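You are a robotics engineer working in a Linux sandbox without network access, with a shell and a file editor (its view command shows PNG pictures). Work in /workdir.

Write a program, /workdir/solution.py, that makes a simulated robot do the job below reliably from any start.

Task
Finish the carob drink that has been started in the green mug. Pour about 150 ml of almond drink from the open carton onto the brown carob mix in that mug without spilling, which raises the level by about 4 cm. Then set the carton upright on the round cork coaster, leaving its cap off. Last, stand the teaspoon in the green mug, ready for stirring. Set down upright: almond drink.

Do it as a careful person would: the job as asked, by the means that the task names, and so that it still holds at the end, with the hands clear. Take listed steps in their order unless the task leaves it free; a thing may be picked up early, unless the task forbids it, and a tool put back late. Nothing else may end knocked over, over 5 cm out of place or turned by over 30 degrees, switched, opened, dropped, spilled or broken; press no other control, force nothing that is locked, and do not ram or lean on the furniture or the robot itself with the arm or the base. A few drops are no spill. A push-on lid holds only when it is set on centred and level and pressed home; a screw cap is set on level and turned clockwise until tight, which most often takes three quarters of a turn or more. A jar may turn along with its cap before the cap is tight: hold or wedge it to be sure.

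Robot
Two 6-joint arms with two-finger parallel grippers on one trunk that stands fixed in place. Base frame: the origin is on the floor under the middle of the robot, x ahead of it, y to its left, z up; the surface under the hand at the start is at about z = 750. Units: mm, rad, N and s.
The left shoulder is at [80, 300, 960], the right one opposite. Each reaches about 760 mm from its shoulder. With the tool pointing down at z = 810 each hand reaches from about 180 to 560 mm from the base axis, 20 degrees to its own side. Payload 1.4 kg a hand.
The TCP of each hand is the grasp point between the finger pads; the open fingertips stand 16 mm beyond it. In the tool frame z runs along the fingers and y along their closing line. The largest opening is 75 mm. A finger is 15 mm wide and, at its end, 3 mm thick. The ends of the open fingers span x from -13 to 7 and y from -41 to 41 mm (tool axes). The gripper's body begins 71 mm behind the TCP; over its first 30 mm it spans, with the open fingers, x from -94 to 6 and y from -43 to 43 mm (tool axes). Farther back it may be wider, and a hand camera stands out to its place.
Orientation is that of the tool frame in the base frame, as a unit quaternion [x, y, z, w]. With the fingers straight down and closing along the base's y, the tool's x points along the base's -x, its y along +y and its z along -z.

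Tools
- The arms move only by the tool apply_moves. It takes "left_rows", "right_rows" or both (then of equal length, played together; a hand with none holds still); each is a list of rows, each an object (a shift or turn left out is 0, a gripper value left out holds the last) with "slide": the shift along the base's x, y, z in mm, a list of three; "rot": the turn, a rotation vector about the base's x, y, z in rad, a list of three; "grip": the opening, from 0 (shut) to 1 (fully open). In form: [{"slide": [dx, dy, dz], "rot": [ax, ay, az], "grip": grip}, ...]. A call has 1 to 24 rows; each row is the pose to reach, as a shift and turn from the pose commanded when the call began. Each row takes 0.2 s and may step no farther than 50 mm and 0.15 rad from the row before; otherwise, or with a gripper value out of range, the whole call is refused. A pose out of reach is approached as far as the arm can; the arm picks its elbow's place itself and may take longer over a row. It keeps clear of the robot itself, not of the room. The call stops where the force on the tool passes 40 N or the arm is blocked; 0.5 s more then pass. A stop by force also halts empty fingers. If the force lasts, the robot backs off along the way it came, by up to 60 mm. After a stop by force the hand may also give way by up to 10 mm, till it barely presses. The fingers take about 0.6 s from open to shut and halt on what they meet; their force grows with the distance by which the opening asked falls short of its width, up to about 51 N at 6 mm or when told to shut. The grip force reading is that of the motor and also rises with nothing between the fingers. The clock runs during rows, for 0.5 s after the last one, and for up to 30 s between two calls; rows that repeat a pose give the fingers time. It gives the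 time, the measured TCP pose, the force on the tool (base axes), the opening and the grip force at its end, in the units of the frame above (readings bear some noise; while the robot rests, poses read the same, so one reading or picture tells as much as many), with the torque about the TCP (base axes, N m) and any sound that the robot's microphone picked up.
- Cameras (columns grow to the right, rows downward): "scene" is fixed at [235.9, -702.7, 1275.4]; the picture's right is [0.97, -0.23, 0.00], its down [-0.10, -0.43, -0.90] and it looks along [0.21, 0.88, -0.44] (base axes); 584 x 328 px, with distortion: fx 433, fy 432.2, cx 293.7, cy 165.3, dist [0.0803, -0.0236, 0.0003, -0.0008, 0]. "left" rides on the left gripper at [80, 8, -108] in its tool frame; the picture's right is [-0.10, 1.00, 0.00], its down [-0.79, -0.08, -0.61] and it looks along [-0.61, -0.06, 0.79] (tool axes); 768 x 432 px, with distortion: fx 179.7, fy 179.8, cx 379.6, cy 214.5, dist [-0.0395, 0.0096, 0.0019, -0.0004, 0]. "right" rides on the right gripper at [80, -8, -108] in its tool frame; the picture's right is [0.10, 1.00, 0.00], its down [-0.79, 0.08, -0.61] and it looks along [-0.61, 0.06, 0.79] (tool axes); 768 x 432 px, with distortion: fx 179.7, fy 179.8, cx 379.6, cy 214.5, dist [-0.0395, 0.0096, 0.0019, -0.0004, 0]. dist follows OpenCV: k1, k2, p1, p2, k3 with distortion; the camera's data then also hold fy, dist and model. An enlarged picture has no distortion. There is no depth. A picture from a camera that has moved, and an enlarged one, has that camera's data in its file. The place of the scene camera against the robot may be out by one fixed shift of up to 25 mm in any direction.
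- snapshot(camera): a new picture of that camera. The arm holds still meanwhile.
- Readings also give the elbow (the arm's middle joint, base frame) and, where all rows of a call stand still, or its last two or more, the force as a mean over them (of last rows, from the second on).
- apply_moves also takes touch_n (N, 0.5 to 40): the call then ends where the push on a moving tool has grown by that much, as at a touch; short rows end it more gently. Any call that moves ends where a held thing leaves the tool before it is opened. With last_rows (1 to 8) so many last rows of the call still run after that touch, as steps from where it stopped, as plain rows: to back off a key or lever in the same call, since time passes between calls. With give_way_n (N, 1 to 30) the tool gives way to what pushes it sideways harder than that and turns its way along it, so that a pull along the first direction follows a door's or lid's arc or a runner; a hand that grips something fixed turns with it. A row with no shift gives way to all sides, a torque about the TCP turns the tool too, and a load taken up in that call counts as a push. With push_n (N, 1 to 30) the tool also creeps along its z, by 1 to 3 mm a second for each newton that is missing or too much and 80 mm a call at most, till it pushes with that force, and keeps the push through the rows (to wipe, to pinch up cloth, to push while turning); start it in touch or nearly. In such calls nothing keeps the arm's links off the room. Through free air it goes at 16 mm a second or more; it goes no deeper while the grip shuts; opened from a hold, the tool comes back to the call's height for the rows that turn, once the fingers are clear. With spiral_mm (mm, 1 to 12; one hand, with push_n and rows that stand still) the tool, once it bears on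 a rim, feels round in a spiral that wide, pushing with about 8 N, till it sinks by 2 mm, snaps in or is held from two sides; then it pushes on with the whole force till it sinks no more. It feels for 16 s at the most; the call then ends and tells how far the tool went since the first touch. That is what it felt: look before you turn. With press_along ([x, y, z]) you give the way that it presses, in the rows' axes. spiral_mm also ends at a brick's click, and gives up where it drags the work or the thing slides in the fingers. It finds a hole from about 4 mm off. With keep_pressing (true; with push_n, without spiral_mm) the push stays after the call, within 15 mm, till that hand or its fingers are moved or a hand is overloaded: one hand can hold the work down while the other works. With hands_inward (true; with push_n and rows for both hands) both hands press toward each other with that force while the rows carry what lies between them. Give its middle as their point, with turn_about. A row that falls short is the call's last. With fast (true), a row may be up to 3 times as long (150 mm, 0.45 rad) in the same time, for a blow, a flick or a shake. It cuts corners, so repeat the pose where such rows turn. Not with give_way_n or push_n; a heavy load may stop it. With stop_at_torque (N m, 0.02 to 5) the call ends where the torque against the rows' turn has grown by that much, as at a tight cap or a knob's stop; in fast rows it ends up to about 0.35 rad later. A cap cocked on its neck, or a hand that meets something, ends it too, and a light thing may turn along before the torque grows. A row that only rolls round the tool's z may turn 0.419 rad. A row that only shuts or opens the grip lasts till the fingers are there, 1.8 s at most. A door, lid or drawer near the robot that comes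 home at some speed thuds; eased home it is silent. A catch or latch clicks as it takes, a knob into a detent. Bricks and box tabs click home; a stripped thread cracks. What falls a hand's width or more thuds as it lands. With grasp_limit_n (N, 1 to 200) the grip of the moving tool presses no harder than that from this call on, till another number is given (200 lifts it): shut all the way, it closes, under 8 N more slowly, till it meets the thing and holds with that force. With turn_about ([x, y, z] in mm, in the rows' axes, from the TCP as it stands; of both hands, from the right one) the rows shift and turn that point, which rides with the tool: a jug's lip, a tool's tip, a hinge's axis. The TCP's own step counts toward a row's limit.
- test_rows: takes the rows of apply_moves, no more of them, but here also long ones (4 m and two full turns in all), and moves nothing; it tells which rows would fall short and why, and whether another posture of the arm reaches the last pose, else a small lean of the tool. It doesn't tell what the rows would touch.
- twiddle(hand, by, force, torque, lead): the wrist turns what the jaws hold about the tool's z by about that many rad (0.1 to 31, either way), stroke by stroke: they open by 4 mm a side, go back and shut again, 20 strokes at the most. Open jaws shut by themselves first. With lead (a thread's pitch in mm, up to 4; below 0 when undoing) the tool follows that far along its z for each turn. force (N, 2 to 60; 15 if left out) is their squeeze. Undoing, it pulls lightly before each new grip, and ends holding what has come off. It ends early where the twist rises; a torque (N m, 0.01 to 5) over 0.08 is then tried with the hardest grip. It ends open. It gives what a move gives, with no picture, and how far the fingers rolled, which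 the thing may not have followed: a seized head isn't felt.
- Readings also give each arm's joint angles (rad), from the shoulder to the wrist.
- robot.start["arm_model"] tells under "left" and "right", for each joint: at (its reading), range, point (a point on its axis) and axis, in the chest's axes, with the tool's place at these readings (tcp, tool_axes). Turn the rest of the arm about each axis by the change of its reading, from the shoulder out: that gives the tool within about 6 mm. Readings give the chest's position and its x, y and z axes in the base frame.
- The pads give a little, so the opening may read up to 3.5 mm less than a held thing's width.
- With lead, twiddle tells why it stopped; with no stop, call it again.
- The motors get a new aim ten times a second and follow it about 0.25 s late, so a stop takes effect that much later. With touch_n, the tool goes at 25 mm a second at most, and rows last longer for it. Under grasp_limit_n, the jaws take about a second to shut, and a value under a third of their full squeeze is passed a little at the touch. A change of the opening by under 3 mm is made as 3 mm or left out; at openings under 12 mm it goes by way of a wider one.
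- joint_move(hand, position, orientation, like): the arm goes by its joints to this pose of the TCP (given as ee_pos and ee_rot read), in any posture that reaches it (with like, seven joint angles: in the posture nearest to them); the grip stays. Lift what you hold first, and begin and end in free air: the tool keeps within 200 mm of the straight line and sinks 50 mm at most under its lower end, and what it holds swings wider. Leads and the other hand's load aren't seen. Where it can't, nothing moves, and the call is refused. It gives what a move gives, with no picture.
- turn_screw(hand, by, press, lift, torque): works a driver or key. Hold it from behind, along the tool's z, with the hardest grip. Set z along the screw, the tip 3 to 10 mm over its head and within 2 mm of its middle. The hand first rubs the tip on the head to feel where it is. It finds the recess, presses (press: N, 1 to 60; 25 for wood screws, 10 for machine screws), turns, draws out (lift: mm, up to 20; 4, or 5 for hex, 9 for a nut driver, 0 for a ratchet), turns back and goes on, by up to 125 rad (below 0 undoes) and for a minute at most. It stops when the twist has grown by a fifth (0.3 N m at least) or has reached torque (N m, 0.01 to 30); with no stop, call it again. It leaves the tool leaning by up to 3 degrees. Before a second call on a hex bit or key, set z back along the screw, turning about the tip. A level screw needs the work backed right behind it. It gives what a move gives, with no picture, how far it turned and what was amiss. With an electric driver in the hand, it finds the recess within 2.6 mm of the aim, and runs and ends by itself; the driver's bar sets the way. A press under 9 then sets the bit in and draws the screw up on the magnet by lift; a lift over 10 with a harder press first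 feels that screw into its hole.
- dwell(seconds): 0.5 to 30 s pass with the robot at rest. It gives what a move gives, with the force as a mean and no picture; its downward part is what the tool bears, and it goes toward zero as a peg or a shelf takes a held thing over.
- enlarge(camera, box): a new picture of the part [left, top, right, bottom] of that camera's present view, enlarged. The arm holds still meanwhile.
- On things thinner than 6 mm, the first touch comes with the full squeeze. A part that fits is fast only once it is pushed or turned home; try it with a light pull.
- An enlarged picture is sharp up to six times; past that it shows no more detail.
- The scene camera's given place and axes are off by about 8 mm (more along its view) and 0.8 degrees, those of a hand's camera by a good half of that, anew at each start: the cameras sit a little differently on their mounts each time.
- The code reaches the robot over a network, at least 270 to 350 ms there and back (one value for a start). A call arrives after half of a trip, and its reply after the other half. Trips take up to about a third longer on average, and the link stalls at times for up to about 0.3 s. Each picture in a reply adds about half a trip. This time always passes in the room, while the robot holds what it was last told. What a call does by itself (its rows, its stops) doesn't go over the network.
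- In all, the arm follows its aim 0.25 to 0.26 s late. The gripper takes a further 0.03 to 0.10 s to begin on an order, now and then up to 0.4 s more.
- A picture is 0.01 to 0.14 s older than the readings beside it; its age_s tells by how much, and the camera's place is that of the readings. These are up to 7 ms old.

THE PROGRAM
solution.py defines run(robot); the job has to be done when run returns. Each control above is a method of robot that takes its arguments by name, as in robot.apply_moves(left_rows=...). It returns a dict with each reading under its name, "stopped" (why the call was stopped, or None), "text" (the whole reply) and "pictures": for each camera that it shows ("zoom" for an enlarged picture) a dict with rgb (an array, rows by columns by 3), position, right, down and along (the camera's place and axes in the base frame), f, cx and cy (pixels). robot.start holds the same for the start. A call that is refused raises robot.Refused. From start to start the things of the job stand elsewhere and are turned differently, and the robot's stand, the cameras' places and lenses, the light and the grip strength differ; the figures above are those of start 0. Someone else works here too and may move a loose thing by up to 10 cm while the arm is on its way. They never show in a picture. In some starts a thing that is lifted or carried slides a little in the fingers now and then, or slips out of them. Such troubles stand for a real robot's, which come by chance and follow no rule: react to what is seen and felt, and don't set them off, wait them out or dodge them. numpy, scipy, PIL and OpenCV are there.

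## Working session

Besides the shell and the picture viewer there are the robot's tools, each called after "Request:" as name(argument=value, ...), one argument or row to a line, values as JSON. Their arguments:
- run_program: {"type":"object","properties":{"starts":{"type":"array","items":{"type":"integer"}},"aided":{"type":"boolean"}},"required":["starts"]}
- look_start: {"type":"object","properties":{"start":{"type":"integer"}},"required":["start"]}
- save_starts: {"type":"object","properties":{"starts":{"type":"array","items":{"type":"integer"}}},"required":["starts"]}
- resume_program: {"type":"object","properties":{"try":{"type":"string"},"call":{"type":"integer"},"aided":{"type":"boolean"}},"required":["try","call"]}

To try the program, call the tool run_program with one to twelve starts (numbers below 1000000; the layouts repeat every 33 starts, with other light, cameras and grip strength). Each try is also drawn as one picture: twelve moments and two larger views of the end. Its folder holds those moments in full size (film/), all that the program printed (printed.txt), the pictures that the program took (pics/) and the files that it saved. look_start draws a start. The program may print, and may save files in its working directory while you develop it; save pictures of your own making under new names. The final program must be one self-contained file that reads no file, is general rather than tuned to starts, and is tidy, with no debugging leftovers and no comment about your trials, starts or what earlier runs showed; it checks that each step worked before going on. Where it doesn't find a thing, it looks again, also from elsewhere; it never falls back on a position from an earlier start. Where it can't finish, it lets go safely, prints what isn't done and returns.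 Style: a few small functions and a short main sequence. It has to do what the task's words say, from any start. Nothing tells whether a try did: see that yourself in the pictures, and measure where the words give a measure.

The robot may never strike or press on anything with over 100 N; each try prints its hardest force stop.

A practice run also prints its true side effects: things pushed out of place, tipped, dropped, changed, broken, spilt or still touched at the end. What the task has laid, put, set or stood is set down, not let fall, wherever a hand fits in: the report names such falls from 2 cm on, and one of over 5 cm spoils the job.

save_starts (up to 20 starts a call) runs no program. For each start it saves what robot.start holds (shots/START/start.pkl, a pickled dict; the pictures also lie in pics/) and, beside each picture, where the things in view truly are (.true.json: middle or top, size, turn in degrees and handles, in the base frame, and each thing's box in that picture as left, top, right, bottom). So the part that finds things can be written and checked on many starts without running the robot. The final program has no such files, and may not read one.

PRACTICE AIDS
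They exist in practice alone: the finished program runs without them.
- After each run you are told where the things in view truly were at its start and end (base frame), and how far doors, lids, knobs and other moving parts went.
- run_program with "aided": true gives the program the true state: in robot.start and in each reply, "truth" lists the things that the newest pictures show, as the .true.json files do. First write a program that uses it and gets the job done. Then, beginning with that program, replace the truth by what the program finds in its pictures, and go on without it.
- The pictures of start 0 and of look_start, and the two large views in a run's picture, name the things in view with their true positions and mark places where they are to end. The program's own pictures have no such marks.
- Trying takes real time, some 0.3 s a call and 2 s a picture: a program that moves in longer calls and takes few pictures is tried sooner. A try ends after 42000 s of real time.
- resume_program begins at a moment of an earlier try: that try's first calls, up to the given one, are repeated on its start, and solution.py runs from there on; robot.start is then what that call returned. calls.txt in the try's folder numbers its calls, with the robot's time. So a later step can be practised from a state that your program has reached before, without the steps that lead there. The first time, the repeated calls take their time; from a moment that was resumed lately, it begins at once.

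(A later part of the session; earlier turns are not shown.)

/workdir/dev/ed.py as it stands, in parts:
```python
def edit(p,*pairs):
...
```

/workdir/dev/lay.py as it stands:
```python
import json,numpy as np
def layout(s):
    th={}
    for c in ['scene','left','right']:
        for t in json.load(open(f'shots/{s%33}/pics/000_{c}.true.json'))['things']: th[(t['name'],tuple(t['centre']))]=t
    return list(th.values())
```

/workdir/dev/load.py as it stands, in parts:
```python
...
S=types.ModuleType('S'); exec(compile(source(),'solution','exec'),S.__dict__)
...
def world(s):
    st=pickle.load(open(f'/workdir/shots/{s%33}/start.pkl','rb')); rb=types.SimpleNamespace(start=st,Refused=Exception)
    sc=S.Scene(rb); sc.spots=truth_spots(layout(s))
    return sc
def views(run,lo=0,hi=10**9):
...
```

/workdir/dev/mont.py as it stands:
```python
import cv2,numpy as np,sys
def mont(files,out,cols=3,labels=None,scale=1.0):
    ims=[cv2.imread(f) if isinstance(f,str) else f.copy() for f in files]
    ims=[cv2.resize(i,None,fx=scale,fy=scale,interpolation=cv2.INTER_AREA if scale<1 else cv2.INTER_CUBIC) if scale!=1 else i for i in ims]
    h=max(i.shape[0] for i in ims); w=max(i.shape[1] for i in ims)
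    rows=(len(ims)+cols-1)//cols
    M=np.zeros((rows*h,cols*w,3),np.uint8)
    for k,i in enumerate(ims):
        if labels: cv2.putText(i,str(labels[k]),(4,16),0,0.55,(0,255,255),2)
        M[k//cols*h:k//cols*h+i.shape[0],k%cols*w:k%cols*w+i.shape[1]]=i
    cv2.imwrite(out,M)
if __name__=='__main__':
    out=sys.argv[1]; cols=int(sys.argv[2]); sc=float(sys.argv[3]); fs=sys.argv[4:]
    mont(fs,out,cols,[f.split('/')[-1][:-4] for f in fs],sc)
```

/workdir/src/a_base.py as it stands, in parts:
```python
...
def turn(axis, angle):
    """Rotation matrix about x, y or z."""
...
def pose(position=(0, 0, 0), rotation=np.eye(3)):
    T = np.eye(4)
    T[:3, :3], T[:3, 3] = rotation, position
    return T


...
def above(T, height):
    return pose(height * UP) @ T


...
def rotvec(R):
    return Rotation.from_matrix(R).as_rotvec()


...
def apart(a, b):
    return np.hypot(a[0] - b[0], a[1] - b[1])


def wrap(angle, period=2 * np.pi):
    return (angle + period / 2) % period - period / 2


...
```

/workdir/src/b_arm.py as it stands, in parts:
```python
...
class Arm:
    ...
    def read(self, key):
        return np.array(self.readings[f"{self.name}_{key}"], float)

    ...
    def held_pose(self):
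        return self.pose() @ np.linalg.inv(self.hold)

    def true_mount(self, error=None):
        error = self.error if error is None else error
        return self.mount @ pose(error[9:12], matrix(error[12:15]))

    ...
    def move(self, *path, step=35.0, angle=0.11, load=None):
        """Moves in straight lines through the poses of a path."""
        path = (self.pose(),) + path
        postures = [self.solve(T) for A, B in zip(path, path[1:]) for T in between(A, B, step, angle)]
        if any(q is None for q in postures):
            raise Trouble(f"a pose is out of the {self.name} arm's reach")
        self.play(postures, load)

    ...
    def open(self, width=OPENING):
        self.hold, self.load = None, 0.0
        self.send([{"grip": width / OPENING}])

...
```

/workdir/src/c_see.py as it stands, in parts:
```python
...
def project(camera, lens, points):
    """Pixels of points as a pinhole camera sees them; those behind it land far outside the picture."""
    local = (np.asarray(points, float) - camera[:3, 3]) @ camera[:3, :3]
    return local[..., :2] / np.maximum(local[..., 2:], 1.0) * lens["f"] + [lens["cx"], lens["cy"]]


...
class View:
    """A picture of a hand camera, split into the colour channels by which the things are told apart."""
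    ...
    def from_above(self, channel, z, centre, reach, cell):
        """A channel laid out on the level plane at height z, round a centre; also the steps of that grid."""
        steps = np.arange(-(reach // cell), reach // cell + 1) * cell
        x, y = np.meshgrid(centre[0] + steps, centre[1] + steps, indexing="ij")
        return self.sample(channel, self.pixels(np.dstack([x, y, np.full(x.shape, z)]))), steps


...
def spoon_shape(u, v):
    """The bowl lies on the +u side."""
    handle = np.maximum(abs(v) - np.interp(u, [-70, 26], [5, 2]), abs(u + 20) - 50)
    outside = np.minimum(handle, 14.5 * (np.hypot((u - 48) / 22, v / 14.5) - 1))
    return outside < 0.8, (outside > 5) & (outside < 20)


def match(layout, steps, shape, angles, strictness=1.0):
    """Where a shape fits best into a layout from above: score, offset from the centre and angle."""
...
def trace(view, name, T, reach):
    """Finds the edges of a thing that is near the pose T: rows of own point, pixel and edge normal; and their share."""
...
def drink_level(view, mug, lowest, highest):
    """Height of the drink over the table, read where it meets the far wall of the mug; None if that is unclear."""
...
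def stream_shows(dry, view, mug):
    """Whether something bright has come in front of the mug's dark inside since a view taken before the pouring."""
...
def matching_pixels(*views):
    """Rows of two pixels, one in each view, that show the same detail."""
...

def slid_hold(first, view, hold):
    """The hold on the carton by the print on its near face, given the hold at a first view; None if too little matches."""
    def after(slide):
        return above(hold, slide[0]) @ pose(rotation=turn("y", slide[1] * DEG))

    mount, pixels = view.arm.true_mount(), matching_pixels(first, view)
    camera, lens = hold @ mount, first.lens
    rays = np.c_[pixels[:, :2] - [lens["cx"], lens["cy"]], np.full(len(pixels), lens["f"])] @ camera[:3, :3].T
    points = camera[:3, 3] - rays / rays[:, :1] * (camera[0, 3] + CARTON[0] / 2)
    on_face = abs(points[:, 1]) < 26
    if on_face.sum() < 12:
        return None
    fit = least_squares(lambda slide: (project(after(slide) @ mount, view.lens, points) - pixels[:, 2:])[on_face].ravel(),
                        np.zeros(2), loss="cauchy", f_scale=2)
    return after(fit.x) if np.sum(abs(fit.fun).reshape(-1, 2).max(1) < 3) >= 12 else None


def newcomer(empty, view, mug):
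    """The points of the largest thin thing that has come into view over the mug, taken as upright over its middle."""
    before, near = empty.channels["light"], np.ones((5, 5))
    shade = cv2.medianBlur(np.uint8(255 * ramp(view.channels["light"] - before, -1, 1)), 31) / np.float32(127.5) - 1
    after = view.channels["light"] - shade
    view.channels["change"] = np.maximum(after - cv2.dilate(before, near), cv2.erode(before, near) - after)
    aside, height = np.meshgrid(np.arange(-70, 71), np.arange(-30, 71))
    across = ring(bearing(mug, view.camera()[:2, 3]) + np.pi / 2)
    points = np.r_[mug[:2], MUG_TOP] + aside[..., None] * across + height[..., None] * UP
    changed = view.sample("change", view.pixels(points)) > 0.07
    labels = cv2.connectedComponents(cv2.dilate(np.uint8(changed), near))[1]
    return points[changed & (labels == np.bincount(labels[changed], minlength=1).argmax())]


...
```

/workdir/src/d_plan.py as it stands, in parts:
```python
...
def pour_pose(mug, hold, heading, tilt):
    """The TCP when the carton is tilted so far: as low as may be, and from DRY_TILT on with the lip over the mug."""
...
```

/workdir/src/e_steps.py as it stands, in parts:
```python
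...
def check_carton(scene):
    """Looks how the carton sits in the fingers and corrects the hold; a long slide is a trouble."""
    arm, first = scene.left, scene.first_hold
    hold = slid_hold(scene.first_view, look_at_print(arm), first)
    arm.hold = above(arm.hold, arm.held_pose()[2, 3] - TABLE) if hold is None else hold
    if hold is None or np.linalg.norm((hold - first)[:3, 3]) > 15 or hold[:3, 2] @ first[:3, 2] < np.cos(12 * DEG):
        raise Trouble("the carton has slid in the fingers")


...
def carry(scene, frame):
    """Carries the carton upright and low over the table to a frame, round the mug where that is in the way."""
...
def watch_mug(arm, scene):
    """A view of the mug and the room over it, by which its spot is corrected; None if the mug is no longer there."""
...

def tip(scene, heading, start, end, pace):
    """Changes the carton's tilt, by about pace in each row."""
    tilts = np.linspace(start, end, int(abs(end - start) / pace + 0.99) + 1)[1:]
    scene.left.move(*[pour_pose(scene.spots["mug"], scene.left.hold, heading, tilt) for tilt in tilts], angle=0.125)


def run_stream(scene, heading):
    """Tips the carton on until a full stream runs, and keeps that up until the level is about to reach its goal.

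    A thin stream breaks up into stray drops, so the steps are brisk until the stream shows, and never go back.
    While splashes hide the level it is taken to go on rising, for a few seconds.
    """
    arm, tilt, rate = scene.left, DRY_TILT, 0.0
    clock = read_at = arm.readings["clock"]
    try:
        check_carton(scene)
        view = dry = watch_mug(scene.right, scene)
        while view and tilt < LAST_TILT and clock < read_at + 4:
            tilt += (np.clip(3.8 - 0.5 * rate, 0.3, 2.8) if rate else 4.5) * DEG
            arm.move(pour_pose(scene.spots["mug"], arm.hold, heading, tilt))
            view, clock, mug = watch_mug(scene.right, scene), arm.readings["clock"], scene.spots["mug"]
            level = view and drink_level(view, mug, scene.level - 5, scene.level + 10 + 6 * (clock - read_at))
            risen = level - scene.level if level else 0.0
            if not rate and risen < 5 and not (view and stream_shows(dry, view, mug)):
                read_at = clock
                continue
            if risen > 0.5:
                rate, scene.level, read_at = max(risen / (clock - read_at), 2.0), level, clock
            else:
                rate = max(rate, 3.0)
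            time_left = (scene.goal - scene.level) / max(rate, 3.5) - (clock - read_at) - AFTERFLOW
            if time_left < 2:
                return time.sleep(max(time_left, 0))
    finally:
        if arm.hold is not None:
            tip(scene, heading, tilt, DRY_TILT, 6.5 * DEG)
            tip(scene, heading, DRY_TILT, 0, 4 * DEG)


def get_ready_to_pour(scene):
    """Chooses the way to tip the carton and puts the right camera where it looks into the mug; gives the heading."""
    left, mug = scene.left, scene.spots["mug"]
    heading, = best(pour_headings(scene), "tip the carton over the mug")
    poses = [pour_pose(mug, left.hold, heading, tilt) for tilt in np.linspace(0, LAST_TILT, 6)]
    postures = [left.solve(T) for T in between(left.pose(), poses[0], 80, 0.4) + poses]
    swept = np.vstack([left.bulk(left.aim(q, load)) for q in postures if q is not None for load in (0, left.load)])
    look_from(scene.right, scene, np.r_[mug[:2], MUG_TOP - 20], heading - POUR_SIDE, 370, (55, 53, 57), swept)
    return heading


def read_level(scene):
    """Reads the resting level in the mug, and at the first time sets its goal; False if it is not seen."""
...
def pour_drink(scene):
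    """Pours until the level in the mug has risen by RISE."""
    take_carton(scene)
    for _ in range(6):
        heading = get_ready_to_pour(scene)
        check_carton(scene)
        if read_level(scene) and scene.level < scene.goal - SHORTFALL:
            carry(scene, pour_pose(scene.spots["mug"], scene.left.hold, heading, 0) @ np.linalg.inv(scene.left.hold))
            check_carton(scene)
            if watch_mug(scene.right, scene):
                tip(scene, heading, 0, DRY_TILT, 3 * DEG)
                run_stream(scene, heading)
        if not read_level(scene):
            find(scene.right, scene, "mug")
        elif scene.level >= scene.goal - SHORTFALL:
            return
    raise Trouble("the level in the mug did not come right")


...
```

```bash
cd /workdir; for f in dev/mk.sh dev/harness.py dev/traces.py dev/ed.py dev/load.py dev/pics.py dev/calls.py; do echo "#### $f"; cat $f; done; ls runs; cat dev/resume.txt
```

```text
#### dev/mk.sh
#!/bin/bash
cd /workdir; cat src/[a-y]_*.py dev/harness.py > solution.py; python3 -m py_compile solution.py && echo built
#### dev/harness.py

import pickle, os, traceback
np.set_printoptions(precision=0, suppress=True, linewidth=200)
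NAMES = {'carton': 'almond drink carton', 'mug': 'mug', 'coaster': 'coaster', 'spoon': 'teaspoon'}
REC = None
def say(*a, key=False):
    line = ' '.join([f'[{REC.n()}]'] + [str(x) for x in a]); REC.lines.append(line)
    if key: print(line[:260])
class Rec:
    def __init__(s, robot, base=0):
        s._r = robot; s.start = robot.start; s.Refused = robot.Refused; s.log = [('start', {}, robot.start)]; s.truth = {}; s._t(robot.start); s.base = base; s.lines = []; s.states = {}; s.scene = None; s.marks = {}
    def n(s): return s.base + len(s.log) - 1
    def _t(s, r):
        for t in r.get('truth') or []: s.truth[t['name']] = t
    def __getattr__(s, n):
        def f(**kw):
            if s.scene: s.marks[s.n() + 1] = snapshot_state(s.scene)
            r = getattr(s._r, n)(**kw); s.log.append((n, kw, r)); s._t(r)
            if r.get('stopped'): say('!! stopped', r['stopped'], key=True)
            for k in r:
                if 'reach' in k or 'short' in k or 'sound' in k or 'hear' in k: say('!!', k, r[k], key=True)
            return r
        return f
    def save(s):
        open('trace.txt', 'w').write('\n'.join(s.lines) + '\n'); pickle.dump((s.states, s.marks, s.base), open('states.pkl', 'wb'))
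        if type(s._r).__name__ != 'Replay': pickle.dump(s.log, open('log.pkl', 'wb'))
def true_spot(name):
    t = REC.truth.get(NAMES[name])
    if t is None: return None
    a = np.radians(t['yaw']); c = np.array(t['centre'][:2])
    return np.r_[c - (18.5 * np.array([np.cos(a), np.sin(a)]) if name == 'mug' else 0), a]
def versus(name, spot):
    t = true_spot(name)
    if t is None or spot is None: return ''
    return f'err {(spot - t)[:2]}' + (f' {np.degrees(wrap(spot[2] - t[2], np.pi if name == "carton" else 2 * np.pi)):.0f}deg' if name in ('carton', 'spoon') else '')
def held(arm, name):
    t = REC.truth.get(NAMES[name])
    if arm.hold is None: return ''
    E = arm.held_pose(); o = f'tilt {np.degrees(np.arccos(E[2, 2])):.1f} load {arm.load:.1f} w {arm.read("grip_width"):.1f}'
    if t is None: return o
    d = t['centre'] - place(E, [0, 0, 101.5 if name == 'carton' else 7])
    return o + f' | true-est own {d @ E[:3, :3]} tilt {t["tilt"]}'
def snapshot_state(scene):
    return dict(spots=dict(scene.spots), rest={k: v for k, v in scene.__dict__.items() if k not in ('left', 'right', 'arms', 'spots', 'first_view')}, arms={a.name: {k: v for k, v in a.__dict__.items() if k not in ('robot', 'readings') and not isinstance(v, View)} for a in scene.arms})
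def traced(name, after=None, key=False, state=False):
    f = globals()[name]
    def g(*a, **k):
        if state: say('>', name, f't={REC.log[-1][2].get("clock", "")}')
        try: r = f(*a, **k)
        except Trouble as e: say(name, 'raised', e); raise
        if after: say(name, after(r, *a, **k), key=key)
        return r
    g.__name__ = name; globals()[name] = g
    for k, v in STEPS.items():
        if v is f: STEPS[k] = g
exec(open('/workdir/dev/traces.py').read())
_Scene = Scene
class Scene(_Scene):
    def __init__(s, robot):
        _Scene.__init__(s, robot); REC.scene = s
_run = run
def run(robot):
    global REC
    REC = Rec(robot)
    try:
        if robot.start['clock'] > 1:
            name, call, *code = open('/workdir/dev/resume.txt').read().split(None, 2); REC.base = int(call)
            states, marks, _ = pickle.load(open(f'/workdir/runs/{name}/states.pkl', 'rb')); st = marks[int(call) + 1]
            if states:
                old = pickle.loads(states[max(k for k in states if k <= int(call))]); old['spots'] = st['spots']
                for n in SIDE: old['arms'][n].update(st['arms'][n])
                st = old
            scene = _Scene.__new__(Scene); scene.__dict__.update(st['rest']); scene.spots = st['spots']; scene.arms = []
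            for n in SIDE:
                a = Arm.__new__(Arm); a.__dict__.update(st['arms'][n]); a.robot, a.readings = REC, dict(robot.start); scene.arms.append(a)
            scene.left, scene.right = scene.arms; REC.scene = scene
            exec(code[0], globals(), dict(scene=scene, robot=REC))
        else: _run(REC)
    except Exception: print(traceback.format_exc()[-400:])
    finally: REC.save()
#### dev/traces.py
for n in ('pour_drink', 'set_carton_on_coaster', 'stand_spoon', 'take_carton', 'take_spoon', 'let_go'): traced(n, state=True)
traced('survey', lambda r, sc: [(n, versus(n, s)) for n, s in sc.spots.items()] + [a.tips is not None for a in sc.arms], state=True)
traced('sight', lambda r, arm, sc, name, *a: f'{arm.name} {name} ' + (f'{sc.spots[name][:2]} {versus(name, sc.spots[name])}' if r else 'NONE'))
traced('grasp_carton', lambda r, sc, f, g: f'{r} pitch {np.degrees(np.arcsin(-g[2, 2])):.0f} ' + (f'hold-grip {(sc.left.hold - g)[:3, 3]} w {sc.left.held_width}' if r else ''))
traced('drink_level', lambda r, v, mug, *a: f'{r and round(r, 1)} t={REC.scene.left.readings["clock"]} {versus("mug", mug)} {held(REC.scene.left, "carton")}')
traced('stream_shows', lambda r, *a: r)
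traced('slid_hold', lambda r, f, v, h: r is not None and f'{(r - h)[:3, 3]} {np.degrees(rotvec(h[:3, :3].T @ r[:3, :3]))[1]:.1f}deg')
traced('matching_pixels', lambda r, *a: len(r))
traced('check_carton', lambda r, sc: held(sc.left, 'carton'))
traced('coaster_shows', lambda r, v, s: f'{r} {trace(v, "coaster", standing(*s), 8)[1]:.2f}')
traced('newcomer', lambda r, e, v, mug: f'{len(r)} ' + (f'{r[r[:, 2].argmin()] - np.r_[mug[:2], MUG_TOP]}' if len(r) else '') + (f' expect {place(REC.scene.right.held_pose(), SPOON_TIP) - np.r_[mug[:2], MUG_TOP]} {held(REC.scene.right, "spoon")}' if REC.scene.right.hold is not None else ''))
traced('carry', lambda r, sc, g: f'off {(sc.left.held_pose() - g)[:3, 3]} {held(sc.left, "carton")}')
traced('set_down', lambda r, sc, f: f'{sc.spots["carton"][:2]} aim {f[:2, 3]}')
traced('touch_down', lambda r, arm, T: f'off {(arm.pose() - T)[:3, 3]}')
traced('grasp_spoon', lambda r, sc, f, g: f'{r} z {g[:3, 2] * 100} w {sc.right.held_width}')
traced('lay_spoon', lambda r, sc, f: f'{sc.spots["spoon"][:2]}')
_match = match
def match(layout, steps, shape, *a, **k):
    r = _match(layout, steps, shape, *a, **k)
    if shape is spoon_shape and steps[1] - steps[0] == 1: say(f'spoon score {r[0]:.2f}')
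    return r
if os.path.exists('/workdir/dev/only.txt'):
    for k in list(STEPS):
        if STEPS[k].__name__ not in open('/workdir/dev/only.txt').read().split(): del STEPS[k]
#### dev/ed.py
def edit(p,*pairs):
    p='/workdir/'+p; s=open(p).read()
    for a,b in zip(pairs[::2],pairs[1::2]):
        if isinstance(a,tuple):
            i=s.index(a[0]); j=s.index(a[1],i+1) if a[1] else len(s); s=s[:i]+b+s[j:]
        else:
            assert a in s,a; s=s.replace(a,b)
    open(p,'w').write(s)
#### dev/load.py
import glob,pickle,sys,types,numpy as np
sys.path.insert(0,'/workdir/dev')
def source(extra=''): return ''.join(open(f).read() for f in sorted(glob.glob('/workdir/src/[a-y]_*.py')))+extra
S=types.ModuleType('S'); exec(compile(source(),'solution','exec'),S.__dict__)
from lay import layout
def truth_spots(truth):
    d={t['name']:t for t in truth}; o={}
    if 'mug' in d:
        t=d['mug']; a=np.radians(t['yaw']); o['mug']=np.array([t['centre'][0]-18.5*np.cos(a),t['centre'][1]-18.5*np.sin(a),0])
    if 'coaster' in d: o['coaster']=np.array(d['coaster']['centre'][:2]+[0.])
    if 'almond drink carton' in d: t=d['almond drink carton']; o['carton']=np.array(t['centre'][:2]+[np.radians(t['yaw'])])
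    if 'teaspoon' in d: t=d['teaspoon']; o['spoon']=np.array(t['centre'][:2]+[np.radians(t['yaw'])])
    return o
def old_views(run):
    s=int(run.split('start')[1]); log=pickle.load(open(run+'/log.pkl','rb'))
    st=pickle.load(open(f'/workdir/shots/{s%33}/start.pkl','rb')); rb=types.SimpleNamespace(start=st)
    arms={h:S.Arm(rb,h) for h in S.SIDE}; V=[]; tr={}
    for e in log:
        a=arms[e['cam']]; a.readings.update(e['r']); v=S.View(a,e['pic']); v.tag=e['tag']; V.append(v)
        for t in e['truth'] or []: tr[t['name']]=t
    return arms,V,truth_spots(tr.values())
def arms_from(state,start):
    st=pickle.load(open(state,'rb')); arms={}
    for n in S.SIDE:
        a=S.Arm.__new__(S.Arm); a.name,a.side,a.readings,a.tips,a.load,a.load_point=n,S.SIDE[n],dict(start),None,0,np.zeros(3); a.__dict__.update(st['arms'][n]); arms[n]=a
    return arms,st['stands']
def replay(run,state):
    log=pickle.load(open(run+'/log.pkl','rb')); arms,stands=arms_from(state,log[0][2]); V={}; clock=0
    for i,(n,kw,r) in enumerate(log):
        clock=r.get('clock',clock)
        for a in arms.values(): a.readings.update({k:v for k,v in r.items() if k!='pictures'})
        if n=='enlarge' and kw['camera'] in arms:
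            v=V[i]=S.View(arms[kw['camera']],r['pictures']['zoom']); v.clock=clock; v.truth=r.get('truth'); v.joints={h:a.joints() for h,a in arms.items()}
    return arms,stands,V
def plot(series,path='/workdir/dev/m.png',size=(500,1200)):
    import cv2
    im=np.full(size+(3,),255,np.uint8); X=np.concatenate([s[0] for s in series]); Y=np.concatenate([s[1] for s in series]); x0,x1,y0,y1=X.min(),X.max(),np.nanmin(Y),np.nanmax(Y)
    f=lambda x,y:np.c_[40+(x-x0)/(x1-x0)*(size[1]-60),size[0]-25-(y-y0)/(y1-y0)*(size[0]-40)].astype(np.int32)
    for x in np.linspace(x0,x1,11): p=f(np.array([x]),np.array([y0]))[0]; cv2.line(im,(p[0],0),tuple(p),(220,220,220)); cv2.putText(im,f'{x:.3g}',(p[0]-10,size[0]-8),0,0.4,(0,0,0))
    for y in np.linspace(y0,y1,6): p=f(np.array([x0]),np.array([y]))[0]; cv2.line(im,(size[1],p[1]),tuple(p),(220,220,220)); cv2.putText(im,f'{y:.3g}',(0,p[1]),0,0.4,(0,0,0))
    for k,(x,y) in enumerate(series):
        c=cv2.applyColorMap(np.uint8([[255*k/max(len(series)-1,1)]]),cv2.COLORMAP_JET)[0,0]*0.8; ok=~np.isnan(y); cv2.polylines(im,[f(x[ok],y[ok])],False,c.tolist(),1,cv2.LINE_AA)
    if path: cv2.imwrite(path,im)
    return im
def world(s):
    st=pickle.load(open(f'/workdir/shots/{s%33}/start.pkl','rb')); rb=types.SimpleNamespace(start=st,Refused=Exception)
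    sc=S.Scene(rb); sc.spots=truth_spots(layout(s))
    return sc
def views(run,lo=0,hi=10**9):
    import glob
    run=glob.glob(f'/workdir/runs/{run}*')[0]; log=pickle.load(open(run+'/log.pkl','rb')); states,marks,base=pickle.load(open(run+'/states.pkl','rb'))
    st=pickle.loads(states[max(states)]) if states else marks[max(marks)]; read=dict(log[0][2]); V={}; P={}; truth={}
    for i,(n,kw,r) in enumerate(log,base):
        read.update({k:v for k,v in r.items() if k!='pictures'})
        for t in r.get('truth') or []: truth[t['name']]=t
        if not lo<=i<=hi or i not in marks: continue
        arms={}
        for h in S.SIDE:
            a=S.Arm.__new__(S.Arm); a.__dict__.update(st['arms'][h]); a.readings=dict(read); a.__dict__.update({k:v for k,v in marks[i]['arms'][h].items() if v is not None or k!='white'}); arms[h]=a
        P[i]=types.SimpleNamespace(name=n,kw=kw,r=r,arms=arms,spots=marks[i]['spots'],truth=dict(truth),true=truth_spots(truth.values()))
        if n=='enlarge' and kw['camera'] in arms: V[i]=S.View(arms[kw['camera']],r['pictures']['zoom']); V[i].p=P[i]
    return V,P
#### dev/pics.py
import sys,glob,pickle; sys.path.insert(0,'/workdir/dev')
from mont import mont
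run=glob.glob(f'/workdir/runs/{sys.argv[1]}*')[0]; log=pickle.load(open(run+'/log.pkl','rb')); base=pickle.load(open(run+'/states.pkl','rb'))[2]
F={i:r['pictures']['zoom']['rgb'][...,::-1] for i,(n,kw,r) in enumerate(log,base) if n=='enlarge'}
sel=[]
for part in sys.argv[2].split(','):
    a,*b=part.split('-'); sel+=[i for i in F if int(a)<=i<=int(b[0] if b else a)]
crop=eval(sys.argv[5]) if len(sys.argv)>5 else (0,0,768,435)
mont([F[i][crop[1]:crop[3],crop[0]:crop[2]].copy() for i in sel],'/workdir/dev/m.png',int(sys.argv[3]) if len(sys.argv)>3 else 3,sel,float(sys.argv[4]) if len(sys.argv)>4 else 0.6)
#### dev/calls.py
import sys,glob,pickle,numpy as np
np.set_printoptions(precision=1,suppress=True)
run=glob.glob(f'/workdir/runs/{sys.argv[1]}*')[0]; log=pickle.load(open(run+'/log.pkl','rb')); base=pickle.load(open(run+'/states.pkl','rb'))[2]
lo,hi=map(int,sys.argv[2].split('-')); h=sys.argv[3] if len(sys.argv)>3 else 'left'; thing=sys.argv[4] if len(sys.argv)>4 else 'almond drink carton'
for i,(n,kw,r) in enumerate(log,base):
    if lo<=i<=hi:
        t=[t for t in r.get('truth') or [] if t['name']==thing]
        tt=f"true {t[0]['centre']} yaw {t[0]['yaw']} tilt {t[0].get('tilt')}" if t else ''
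        if n=='apply_moves': print(i,[f'{k}:{len(v) if isinstance(v,list) else v}' for k,v in kw.items()],'t',r['clock'],r[h+'_ee_pos'],'F',r[h+'_force'],'w',r[h+'_grip_width'],'gf',r[h+'_gripper_force'],r['stopped'] or '',tt)
        else: print(i,n,kw.get('camera'),tt)
010_start27
011_start27
012_start27
013_start27
013_start4
014_start0
014_start11
014_start3
014_start4
015_start11
016_start11
016_start46
016_start50
016_start53
016_start57
016_start59
016_start62
016_start67
017_start57
018_start57
019_start67
020_start67
021_start67
022_start67
023_start67
024_start67
025_start67
026_start67
014_start11 47
arm = scene.left; arm.held_width = 58; arm.load_point = place(np.linalg.inv(arm.hold), CARTON_MIDDLE)
def peek():
    arm.look(box=[0, 0, 768, 432]); say(held(arm, 'carton'), arm.read('gripper_force'), key=True)
globals().update(arm=arm); peek(); T = arm.pose()
arm.play([arm.joints()] * 3 + [arm.solve(above(T, height)) for height in (8, 20)], load=0.8 * HEAVIEST); peek()
arm.move(above(T, CARRY_HEIGHT), step=15); peek()
robot.dwell(seconds=2); peek()
arm.move(above(T, CARRY_HEIGHT + 10), step=15); peek()
```

```bash
cd /workdir/dev; cat > e1.py <<'EOF'
from ed import edit
edit('src/c_see.py', ('def slid_hold', 'def newcomer'), '''def slid_hold(first, view, hold):
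    """The hold on the carton by the print on its near face, given the hold at a first view; None if too little matches.

    The carton can slide down and pivot between the pads; it also rocks sideways a little, which is fitted but not kept.
    """
    def after(down, pivot, rock=0.0):
        return pose([0, rock, down]) @ hold @ pose(rotation=turn("y", pivot * DEG))

    mount, pixels = view.arm.true_mount(), matching_pixels(first, view)
    camera, lens = hold @ mount, first.lens
    rays = np.c_[pixels[:, :2] - [lens["cx"], lens["cy"]], np.full(len(pixels), lens["f"])] @ camera[:3, :3].T
    points = camera[:3, 3] - rays / rays[:, :1] * (camera[0, 3] + CARTON[0] / 2)
    on_face = abs(points[:, 1]) < 26
    if on_face.sum() < 12:
        return None
    fit = least_squares(lambda slide: (project(after(*slide) @ mount, view.lens, points) - pixels[:, 2:])[on_face].ravel(),
                        np.zeros(3), loss="cauchy", f_scale=2)
    return after(*fit.x[:2]) if np.sum(abs(fit.fun).reshape(-1, 2).max(1) < 3) >= 12 else None


''')
EOF
python3 e1.py
cat > t_slid.py <<'EOF'
from load import *
import re,sys
np.set_printoptions(precision=1,suppress=True)
for run in sorted(glob.glob('/workdir/runs/%s_*'%sys.argv[1])):
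    name=run.split('/')[-1]; L=open(run+'/trace.txt').read().splitlines()
    V,P=views(name); first=None
    for l in L:
        n=int(l[1:l.index(']')]) if l.startswith('[') else None
        if 'grasp_carton True' in l: first=n; 
        if 'matching_pixels' in l and first in V:
            hold=P[first+1].arms['left'].hold
            r=S.slid_hold(V[first],V[n],hold)
            print(name,first,n,l.split()[-1],r is not None and f'{(r-hold)[:3,3]} {np.degrees(S.rotvec(hold[:3,:3].T@r[:3,:3]))[1]:.1f}')
EOF
python3 t_slid.py 016
```

```text
016_start11 54 58 573 [ 0.  0. -0.] -0.0
016_start11 54 61 321 [0. 0. 0.] -0.1
016_start11 54 64 327 [ 0.  0. -0.] 0.0
016_start11 54 92 284 [0.  0.  0.1] 0.0
016_start11 54 95 284 [0.  0.  0.1] -0.0
016_start11 54 98 292 [0.  0.  0.1] -0.0
016_start11 54 126 286 [0.  0.  0.2] 0.0
016_start11 54 128 231 [0.  0.  7.3] -0.7
016_start46 36 40 534 [0. 0. 0.] -0.1
016_start46 36 44 348 [0. 0. 0.] -0.2
016_start46 36 47 321 [0.  0.  0.3] -0.2
016_start46 36 73 317 [0.  0.  0.3] -0.2
016_start46 36 76 335 [0.  0.  0.3] -0.2
016_start46 36 79 327 [0.  0.  0.3] -0.2
016_start46 36 113 330 [0.  0.  0.3] -0.2
016_start46 36 115 316 [0.  0.  0.3] -0.2
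016_start50 36 40 234 [ 0.   0.  -0.1] -0.3
016_start50 63 67 261 [0. 0. 0.] 0.0
016_start50 63 70 87 [ 0.  0. -0.] -0.1
016_start50 63 73 43 [ 0.   0.  -0.1] -0.5
016_start53 36 40 209 [ 0.  0. -0.] -0.1
016_start53 36 43 122 [0. 0. 0.] -0.1
016_start53 36 46 111 [0.  0.  0.1] -0.1
016_start53 36 80 116 [0. 0. 0.] -0.1
016_start53 36 82 125 [0.  0.  0.1] -0.1
016_start57 49 53 256 [0.  0.  0.2] 0.1
016_start57 49 56 119 [0.  0.  0.2] 0.1
016_start57 79 83 281 [0.  0.  0.3] 0.0
016_start57 102 106 302 [0. 0. 0.] -0.2
016_start57 102 109 114 [0. 0. 0.] -0.2
016_start57 102 112 111 [0. 0. 0.] -0.2
016_start57 102 142 123 [0.  0.  0.1] -0.1
016_start57 166 172 241 [0.  0.  0.2] 0.0
016_start57 166 177 233 [0. 0. 0.] 0.8
016_start57 166 181 232 [0. 0. 0.] 0.9
016_start57 166 185 238 [0. 0. 0.] 0.9
016_start59 49 53 404 [ 0.  0. -0.] -0.0
016_start59 49 56 314 [ 0.  0. -0.] -0.0
016_start59 49 59 292 [ 0.  0. -0.] -0.1
016_start59 49 89 318 [0. 0. 0.] -0.0
016_start59 49 92 308 [0.  0.  0.1] -0.1
016_start59 49 95 296 [0. 0. 0.] -0.1
016_start59 49 123 299 [0. 0. 0.] 0.0
016_start59 49 125 268 [0. 0. 4.] -0.1
016_start62 224 228 185 [ 0.  0. -0.] -0.2
016_start62 224 231 47 [0.  0.  0.1] -0.1
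016_start62 224 234 40 [0.  0.  0.1] -0.2
016_start62 224 258 35 [0.  0.  0.2] -0.1
016_start62 224 261 46 [0.  0.  0.2] -0.1
016_start62 224 264 33 [0.  0.  0.2] -0.2
016_start62 224 290 38 [0.  0.  0.3] -0.1
016_start62 224 292 45 [0.  0.  0.3] -0.1
016_start67 36 40 258 [0.  0.  0.2] -0.2
016_start67 36 44 95 [0. 0. 0.] -1.2
016_start67 84 88 162 [0.  0.  0.4] 0.2
016_start67 84 91 144 [0.  0.  0.4] 0.2
016_start67 84 94 79 False
```

```bash
cd /workdir/dev; cat > e1.py <<'EOF'
from ed import edit
edit('src/e_steps.py', '''    arm.hold = above(arm.hold, arm.held_pose()[2, 3] - TABLE) if hold is None else hold
''', '''    arm.hold = arm.hold if hold is None else hold
''', ('def tip(', 'def run_stream'), '''def tip(scene, heading, end):
    """Changes the carton's tilt to end, briskly where it is so great that the drink may run."""
    arm, poses = scene.left, []
    tilt = np.arccos(min(arm.held_pose()[2, 2], 1))
    while tilt != end or not poses:
        pace = (6.5 if tilt > DRY_TILT else 3.5) * DEG
        tilt = np.clip(end, tilt - pace, tilt + pace)
        poses.append(pour_pose(scene.spots["mug"], arm.hold, heading, tilt))
    arm.move(*poses, angle=0.125)


''', ('def run_stream', 'def get_ready_to_pour'), '''def run_stream(scene, heading):
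    """Tips the carton until a full stream runs, and keeps that up until the level is about to reach its goal.

    A thin stream breaks up into stray drops, so the steps are brisk until the stream shows, and never go back.
    While splashes hide the level it is taken to go on rising, for a few seconds.
    """
    arm, tilt, rate = scene.left, DRY_TILT, 0.0
    tip(scene, heading, tilt)
    check_carton(scene)
    view = dry = watch_mug(scene.right, scene)
    clock = read_at = arm.readings["clock"]
    while view and tilt < LAST_TILT and clock < read_at + 4:
        tilt += (np.clip(3.8 - 0.5 * rate, 0.3, 2.8) if rate else 4.5) * DEG
        arm.move(pour_pose(scene.spots["mug"], arm.hold, heading, tilt))
        view, clock, mug = watch_mug(scene.right, scene), arm.readings["clock"], scene.spots["mug"]
        level = view and drink_level(view, mug, scene.level - 5, scene.level + 10 + 6 * (clock - read_at))
        risen = level - scene.level if level else 0.0
        if not rate and risen < 5 and not (view and stream_shows(dry, view, mug)):
            read_at = clock
            continue
        if risen > 0.5:
            rate, scene.level, read_at = max(risen / (clock - read_at), 2.0), level, clock
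        else:
            rate = max(rate, 3.0)
        time_left = (scene.goal - scene.level) / max(rate, 3.5) - (clock - read_at) - AFTERFLOW
        if time_left < 2:
            return time.sleep(max(time_left, 0))


def pour_once(scene, heading):
    """Brings the carton beside the mug, lets the drink run if the mug is still there, and rights the carton."""
    arm = scene.left
    carry(scene, pour_pose(scene.spots["mug"], arm.hold, heading, 0) @ np.linalg.inv(arm.hold))
    check_carton(scene)
    if watch_mug(scene.right, scene):
        try:
            run_stream(scene, heading)
        finally:
            if arm.hold is not None:
                tip(scene, heading, 0)


''', ('            carry(scene, pour_pose(scene.spots["mug"], scene.left.hold', '        if not read_level(scene):'), '''            pour_once(scene, heading)
''')
EOF
python3 e1.py; grep -n "" /workdir/runs/016_start59/trace.txt | tail -42 | cut -c1-220
```

```text
134:[184] spoon score 0.28
135:[184] sight right spoon NONE
136:[186] spoon score 0.59
137:[186] sight right spoon NONE
138:[188] spoon score 0.45
139:[188] sight right spoon NONE
140:[190] spoon score 0.39
141:[190] sight right spoon NONE
142:[192] spoon score 0.48
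143:[192] sight right spoon NONE
144:[194] spoon score 0.45
145:[194] sight right spoon NONE
146:[196] spoon score 0.59
147:[196] sight right spoon NONE
148:[198] spoon score 0.53
149:[198] sight right spoon NONE
150:[200] spoon score 0.29
151:[200] sight right spoon NONE
152:[202] spoon score 0.51
153:[202] sight right spoon NONE
154:[204] spoon score 0.62
155:[204] sight right spoon [159. 225.] err [-211.  518.] 81deg
156:[204] take_spoon raised no way was found to grip the spoon
157:[204] stand_spoon raised no way was found to grip the spoon
158:[204] > let_go t=
159:[208] > stand_spoon t=345.9
160:[209] > take_spoon t=346.9
161:[211] spoon score 0.60
162:[211] sight right spoon NONE
163:[213] spoon score 0.30
164:[213] sight right spoon NONE
165:[215] spoon score 0.27
166:[215] sight right spoon NONE
167:[217] spoon score 0.55
168:[217] sight right spoon NONE
169:[219] spoon score 0.46
170:[219] sight right spoon NONE
171:[221] spoon score 0.61
172:[221] sight right spoon [160. 458.] err [-210.  751.] 82deg
173:[221] take_spoon raised no way was found to grip the spoon
174:[221] stand_spoon raised no way was found to grip the spoon
175:[221] > let_go t=
```

```bash
cd /workdir/dev; grep -n "spoon" /workdir/runs/016_start59/trace.txt | head -40 | cut -c1-200; python3 pics.py 016_start59 "135-204" 5 0.4
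```

```text
86:[134] > stand_spoon t=
87:[135] > take_spoon t=197.1
88:[137] spoon score 0.54
89:[137] sight right spoon NONE
90:[139] spoon score 0.31
91:[139] sight right spoon NONE
92:[141] spoon score 0.62
93:[141] sight right spoon [195. -10.] err [-175.  283.] -98deg
94:[141] take_spoon raised no way was found to grip the spoon
95:[141] stand_spoon raised no way was found to grip the spoon
97:[145] > stand_spoon t=213.1
98:[146] > take_spoon t=214.1
99:[148] spoon score 0.63
100:[148] sight right spoon [195.  86.] err [-175.  379.] -97deg
101:[148] take_spoon raised no way was found to grip the spoon
102:[148] stand_spoon raised no way was found to grip the spoon
104:[152] > stand_spoon t=225.1
105:[153] > take_spoon t=226.2
106:[155] spoon score 0.53
107:[155] sight right spoon NONE
108:[157] spoon score 0.37
109:[157] sight right spoon NONE
110:[159] spoon score 0.58
111:[159] sight right spoon NONE
112:[161] spoon score 0.60
113:[161] sight right spoon [195. 107.] err [-175.  400.] -98deg
114:[161] take_spoon raised no way was found to grip the spoon
115:[161] stand_spoon raised no way was found to grip the spoon
117:[165] > stand_spoon t=254.0
118:[166] > take_spoon t=255.0
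119:[168] spoon score 0.49
120:[168] sight right spoon NONE
121:[170] spoon score 0.31
122:[170] sight right spoon NONE
123:[172] spoon score 0.23
124:[172] sight right spoon NONE
125:[174] spoon score 0.63
126:[174] sight right spoon [198. 124.] err [-172.  417.] -97deg
127:[177] spoon score 0.50
128:[177] sight right spoon NONE
```

View /workdir/dev/m.png

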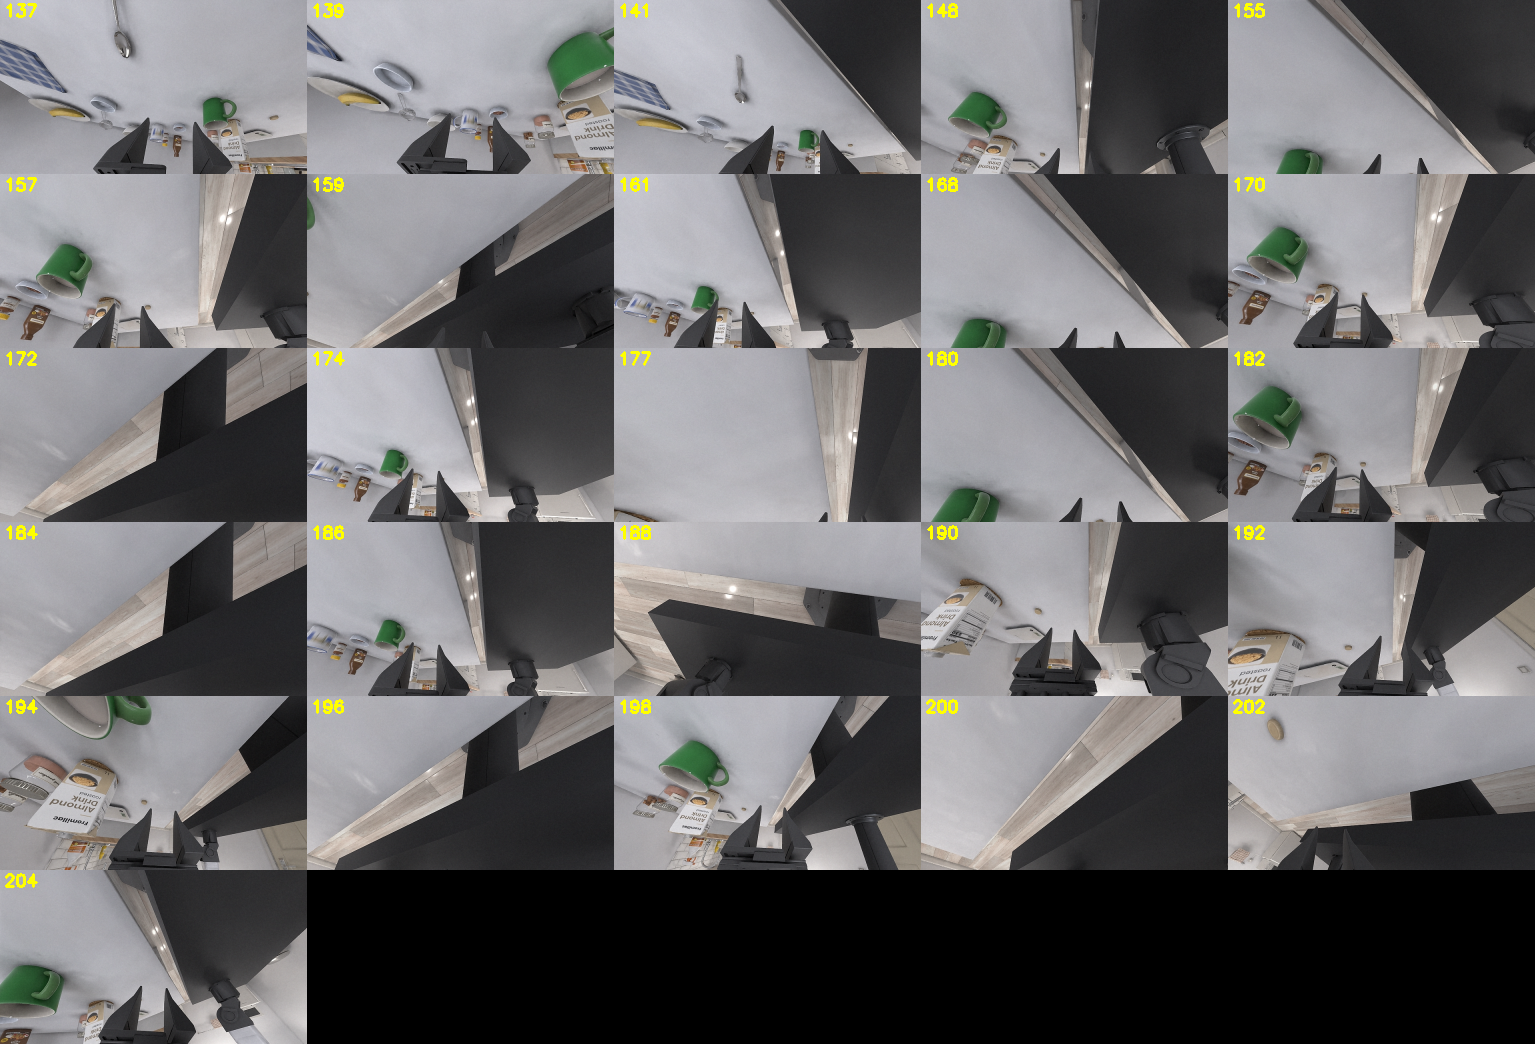

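```bash
cd /workdir/dev; cat > t_spoon.py <<'EOF'
from load import *
import re,sys,pickle
np.set_printoptions(precision=0,suppress=True)
data=[]
for run in sorted(glob.glob('/workdir/runs/01[2-6]_*')):
    name=run.split('/')[-1]
    try: L=open(run+'/trace.txt').read().splitlines(); V,P=views(name)
    except Exception as e: print(name,'skip',e); continue
    for l in L:
        if 'sight right spoon' in l:
            n=int(l[1:l.index(']')])
            if n in V and 'spoon' in P[n].true:
                v=V[n]; data.append((name,n,v.channels['busy'].astype(np.float16),v.camera(),{k:v.lens[k] for k in ('f','cx','cy')},P[n].true['spoon'],l))
pickle.dump(data,open('spoonviews.pkl','wb')); print(len(data))
sp=np.array([world(s).spots['spoon'] for s in range(33)]); print(np.c_[sp[:,:2],np.degrees(sp[:,2])].T)
EOF
python3 t_spoon.py; ls /workdir/runs | head -80 | tr '\n' ' '
```

```text
103
010_start27 011_start27 012_start27 013_start27 013_start4 014_start0 014_start11 014_start3 014_start4 015_start11 016_start11 016_start46 016_start50 016_start53 016_start57 016_start59 016_start62 016_start67 017_start57 018_start57 019_start67 020_start67 021_start67 022_start67 023_start67 024_start67 025_start67 026_start67 Traceback (most recent call last):
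  File "/workdir/dev/t_spoon.py", line 15, in <module>
    sp=np.array([world(s).spots['spoon'] for s in range(33)]); print(np.c_[sp[:,:2],np.degrees(sp[:,2])].T)
                 ~~~~~^^^
  File "/workdir/dev/load.py", line 47, in world
    sc=S.Scene(rb); sc.spots=truth_spots(layout(s))
                                         ~~~~~~^^^
  File "/workdir/dev/lay.py", line 5, in layout
    for t in json.load(open(f'shots/{s%33}/pics/000_{c}.true.json'))['things']: th[(t['name'],tuple(t['centre']))]=t
                       ~~~~^^^^^^^^^^^^^^^^^^^^^^^^^^^^^^^^^^^^^^^^
FileNotFoundError: [Errno 2] No such file or directory: 'shots/0/pics/000_scene.true.json'
```

```bash
cd /workdir/dev; sed -i "s#open(f'shots/#open(f'/workdir/shots/#" lay.py; cat > t_spoon2.py <<'EOF'
from load import *
import pickle,cv2
np.set_printoptions(precision=0,suppress=True,linewidth=200)
sp=np.array([world(s).spots['spoon'] for s in range(33)]); print(np.c_[sp[:,:2],np.degrees(sp[:,2])].T)
data=pickle.load(open('spoonviews.pkl','rb'))
def shape2(w):
    def f(u,v):
        on,off=S.spoon_shape(u,v); return on, off*(1+w*(abs(v)<8))
    return f
def spot(view,centre,reach,shape):
    angles=np.arange(0,360,5)*S.DEG
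    for cell,span in ((2.5,reach+90),(1.0,100)):
        layout,steps=view.from_above('busy',757,centre,span,cell)
        disc=cv2.getStructuringElement(cv2.MORPH_ELLIPSE,(int(12/cell)+1,)*2)
        solid=cv2.morphologyEx(np.nan_to_num(layout),cv2.MORPH_CLOSE,disc)
        score,offset,angle=S.match(solid,steps,shape,angles,strictness=1.7)
        centre,angles=centre[:2]+offset,angle+np.arange(-4,5)*S.DEG
    return score,np.r_[centre,angle]
for name,n,busy,cam,lens,true,l in data:
    v=S.View.__new__(S.View); v.channels={'busy':busy.astype(np.float32)}; v.lens=lens; v.camera=lambda cam=cam:cam
    c=cam[:3,3]+cam[:3,2]*0; ray=cam[:3,:3]@np.r_[(busy.shape[1]/2-lens['cx'])/lens['f'],(busy.shape[0]*0.4-lens['cy'])/lens['f'],1]; c=c+ray*(750-c[2])/ray[2]
    o=f'{name} {n}'
    for sh in (S.spoon_shape,shape2(6)):
        s,p=spot(v,c,200,sh); o+=f' | {s:.2f} d {S.apart(p,true):.0f} {np.degrees(S.wrap(p[2]-true[2])):.0f}'
    print(o)
EOF
python3 t_spoon2.py | column -c 200
```

```text
bash: column: command not found
```

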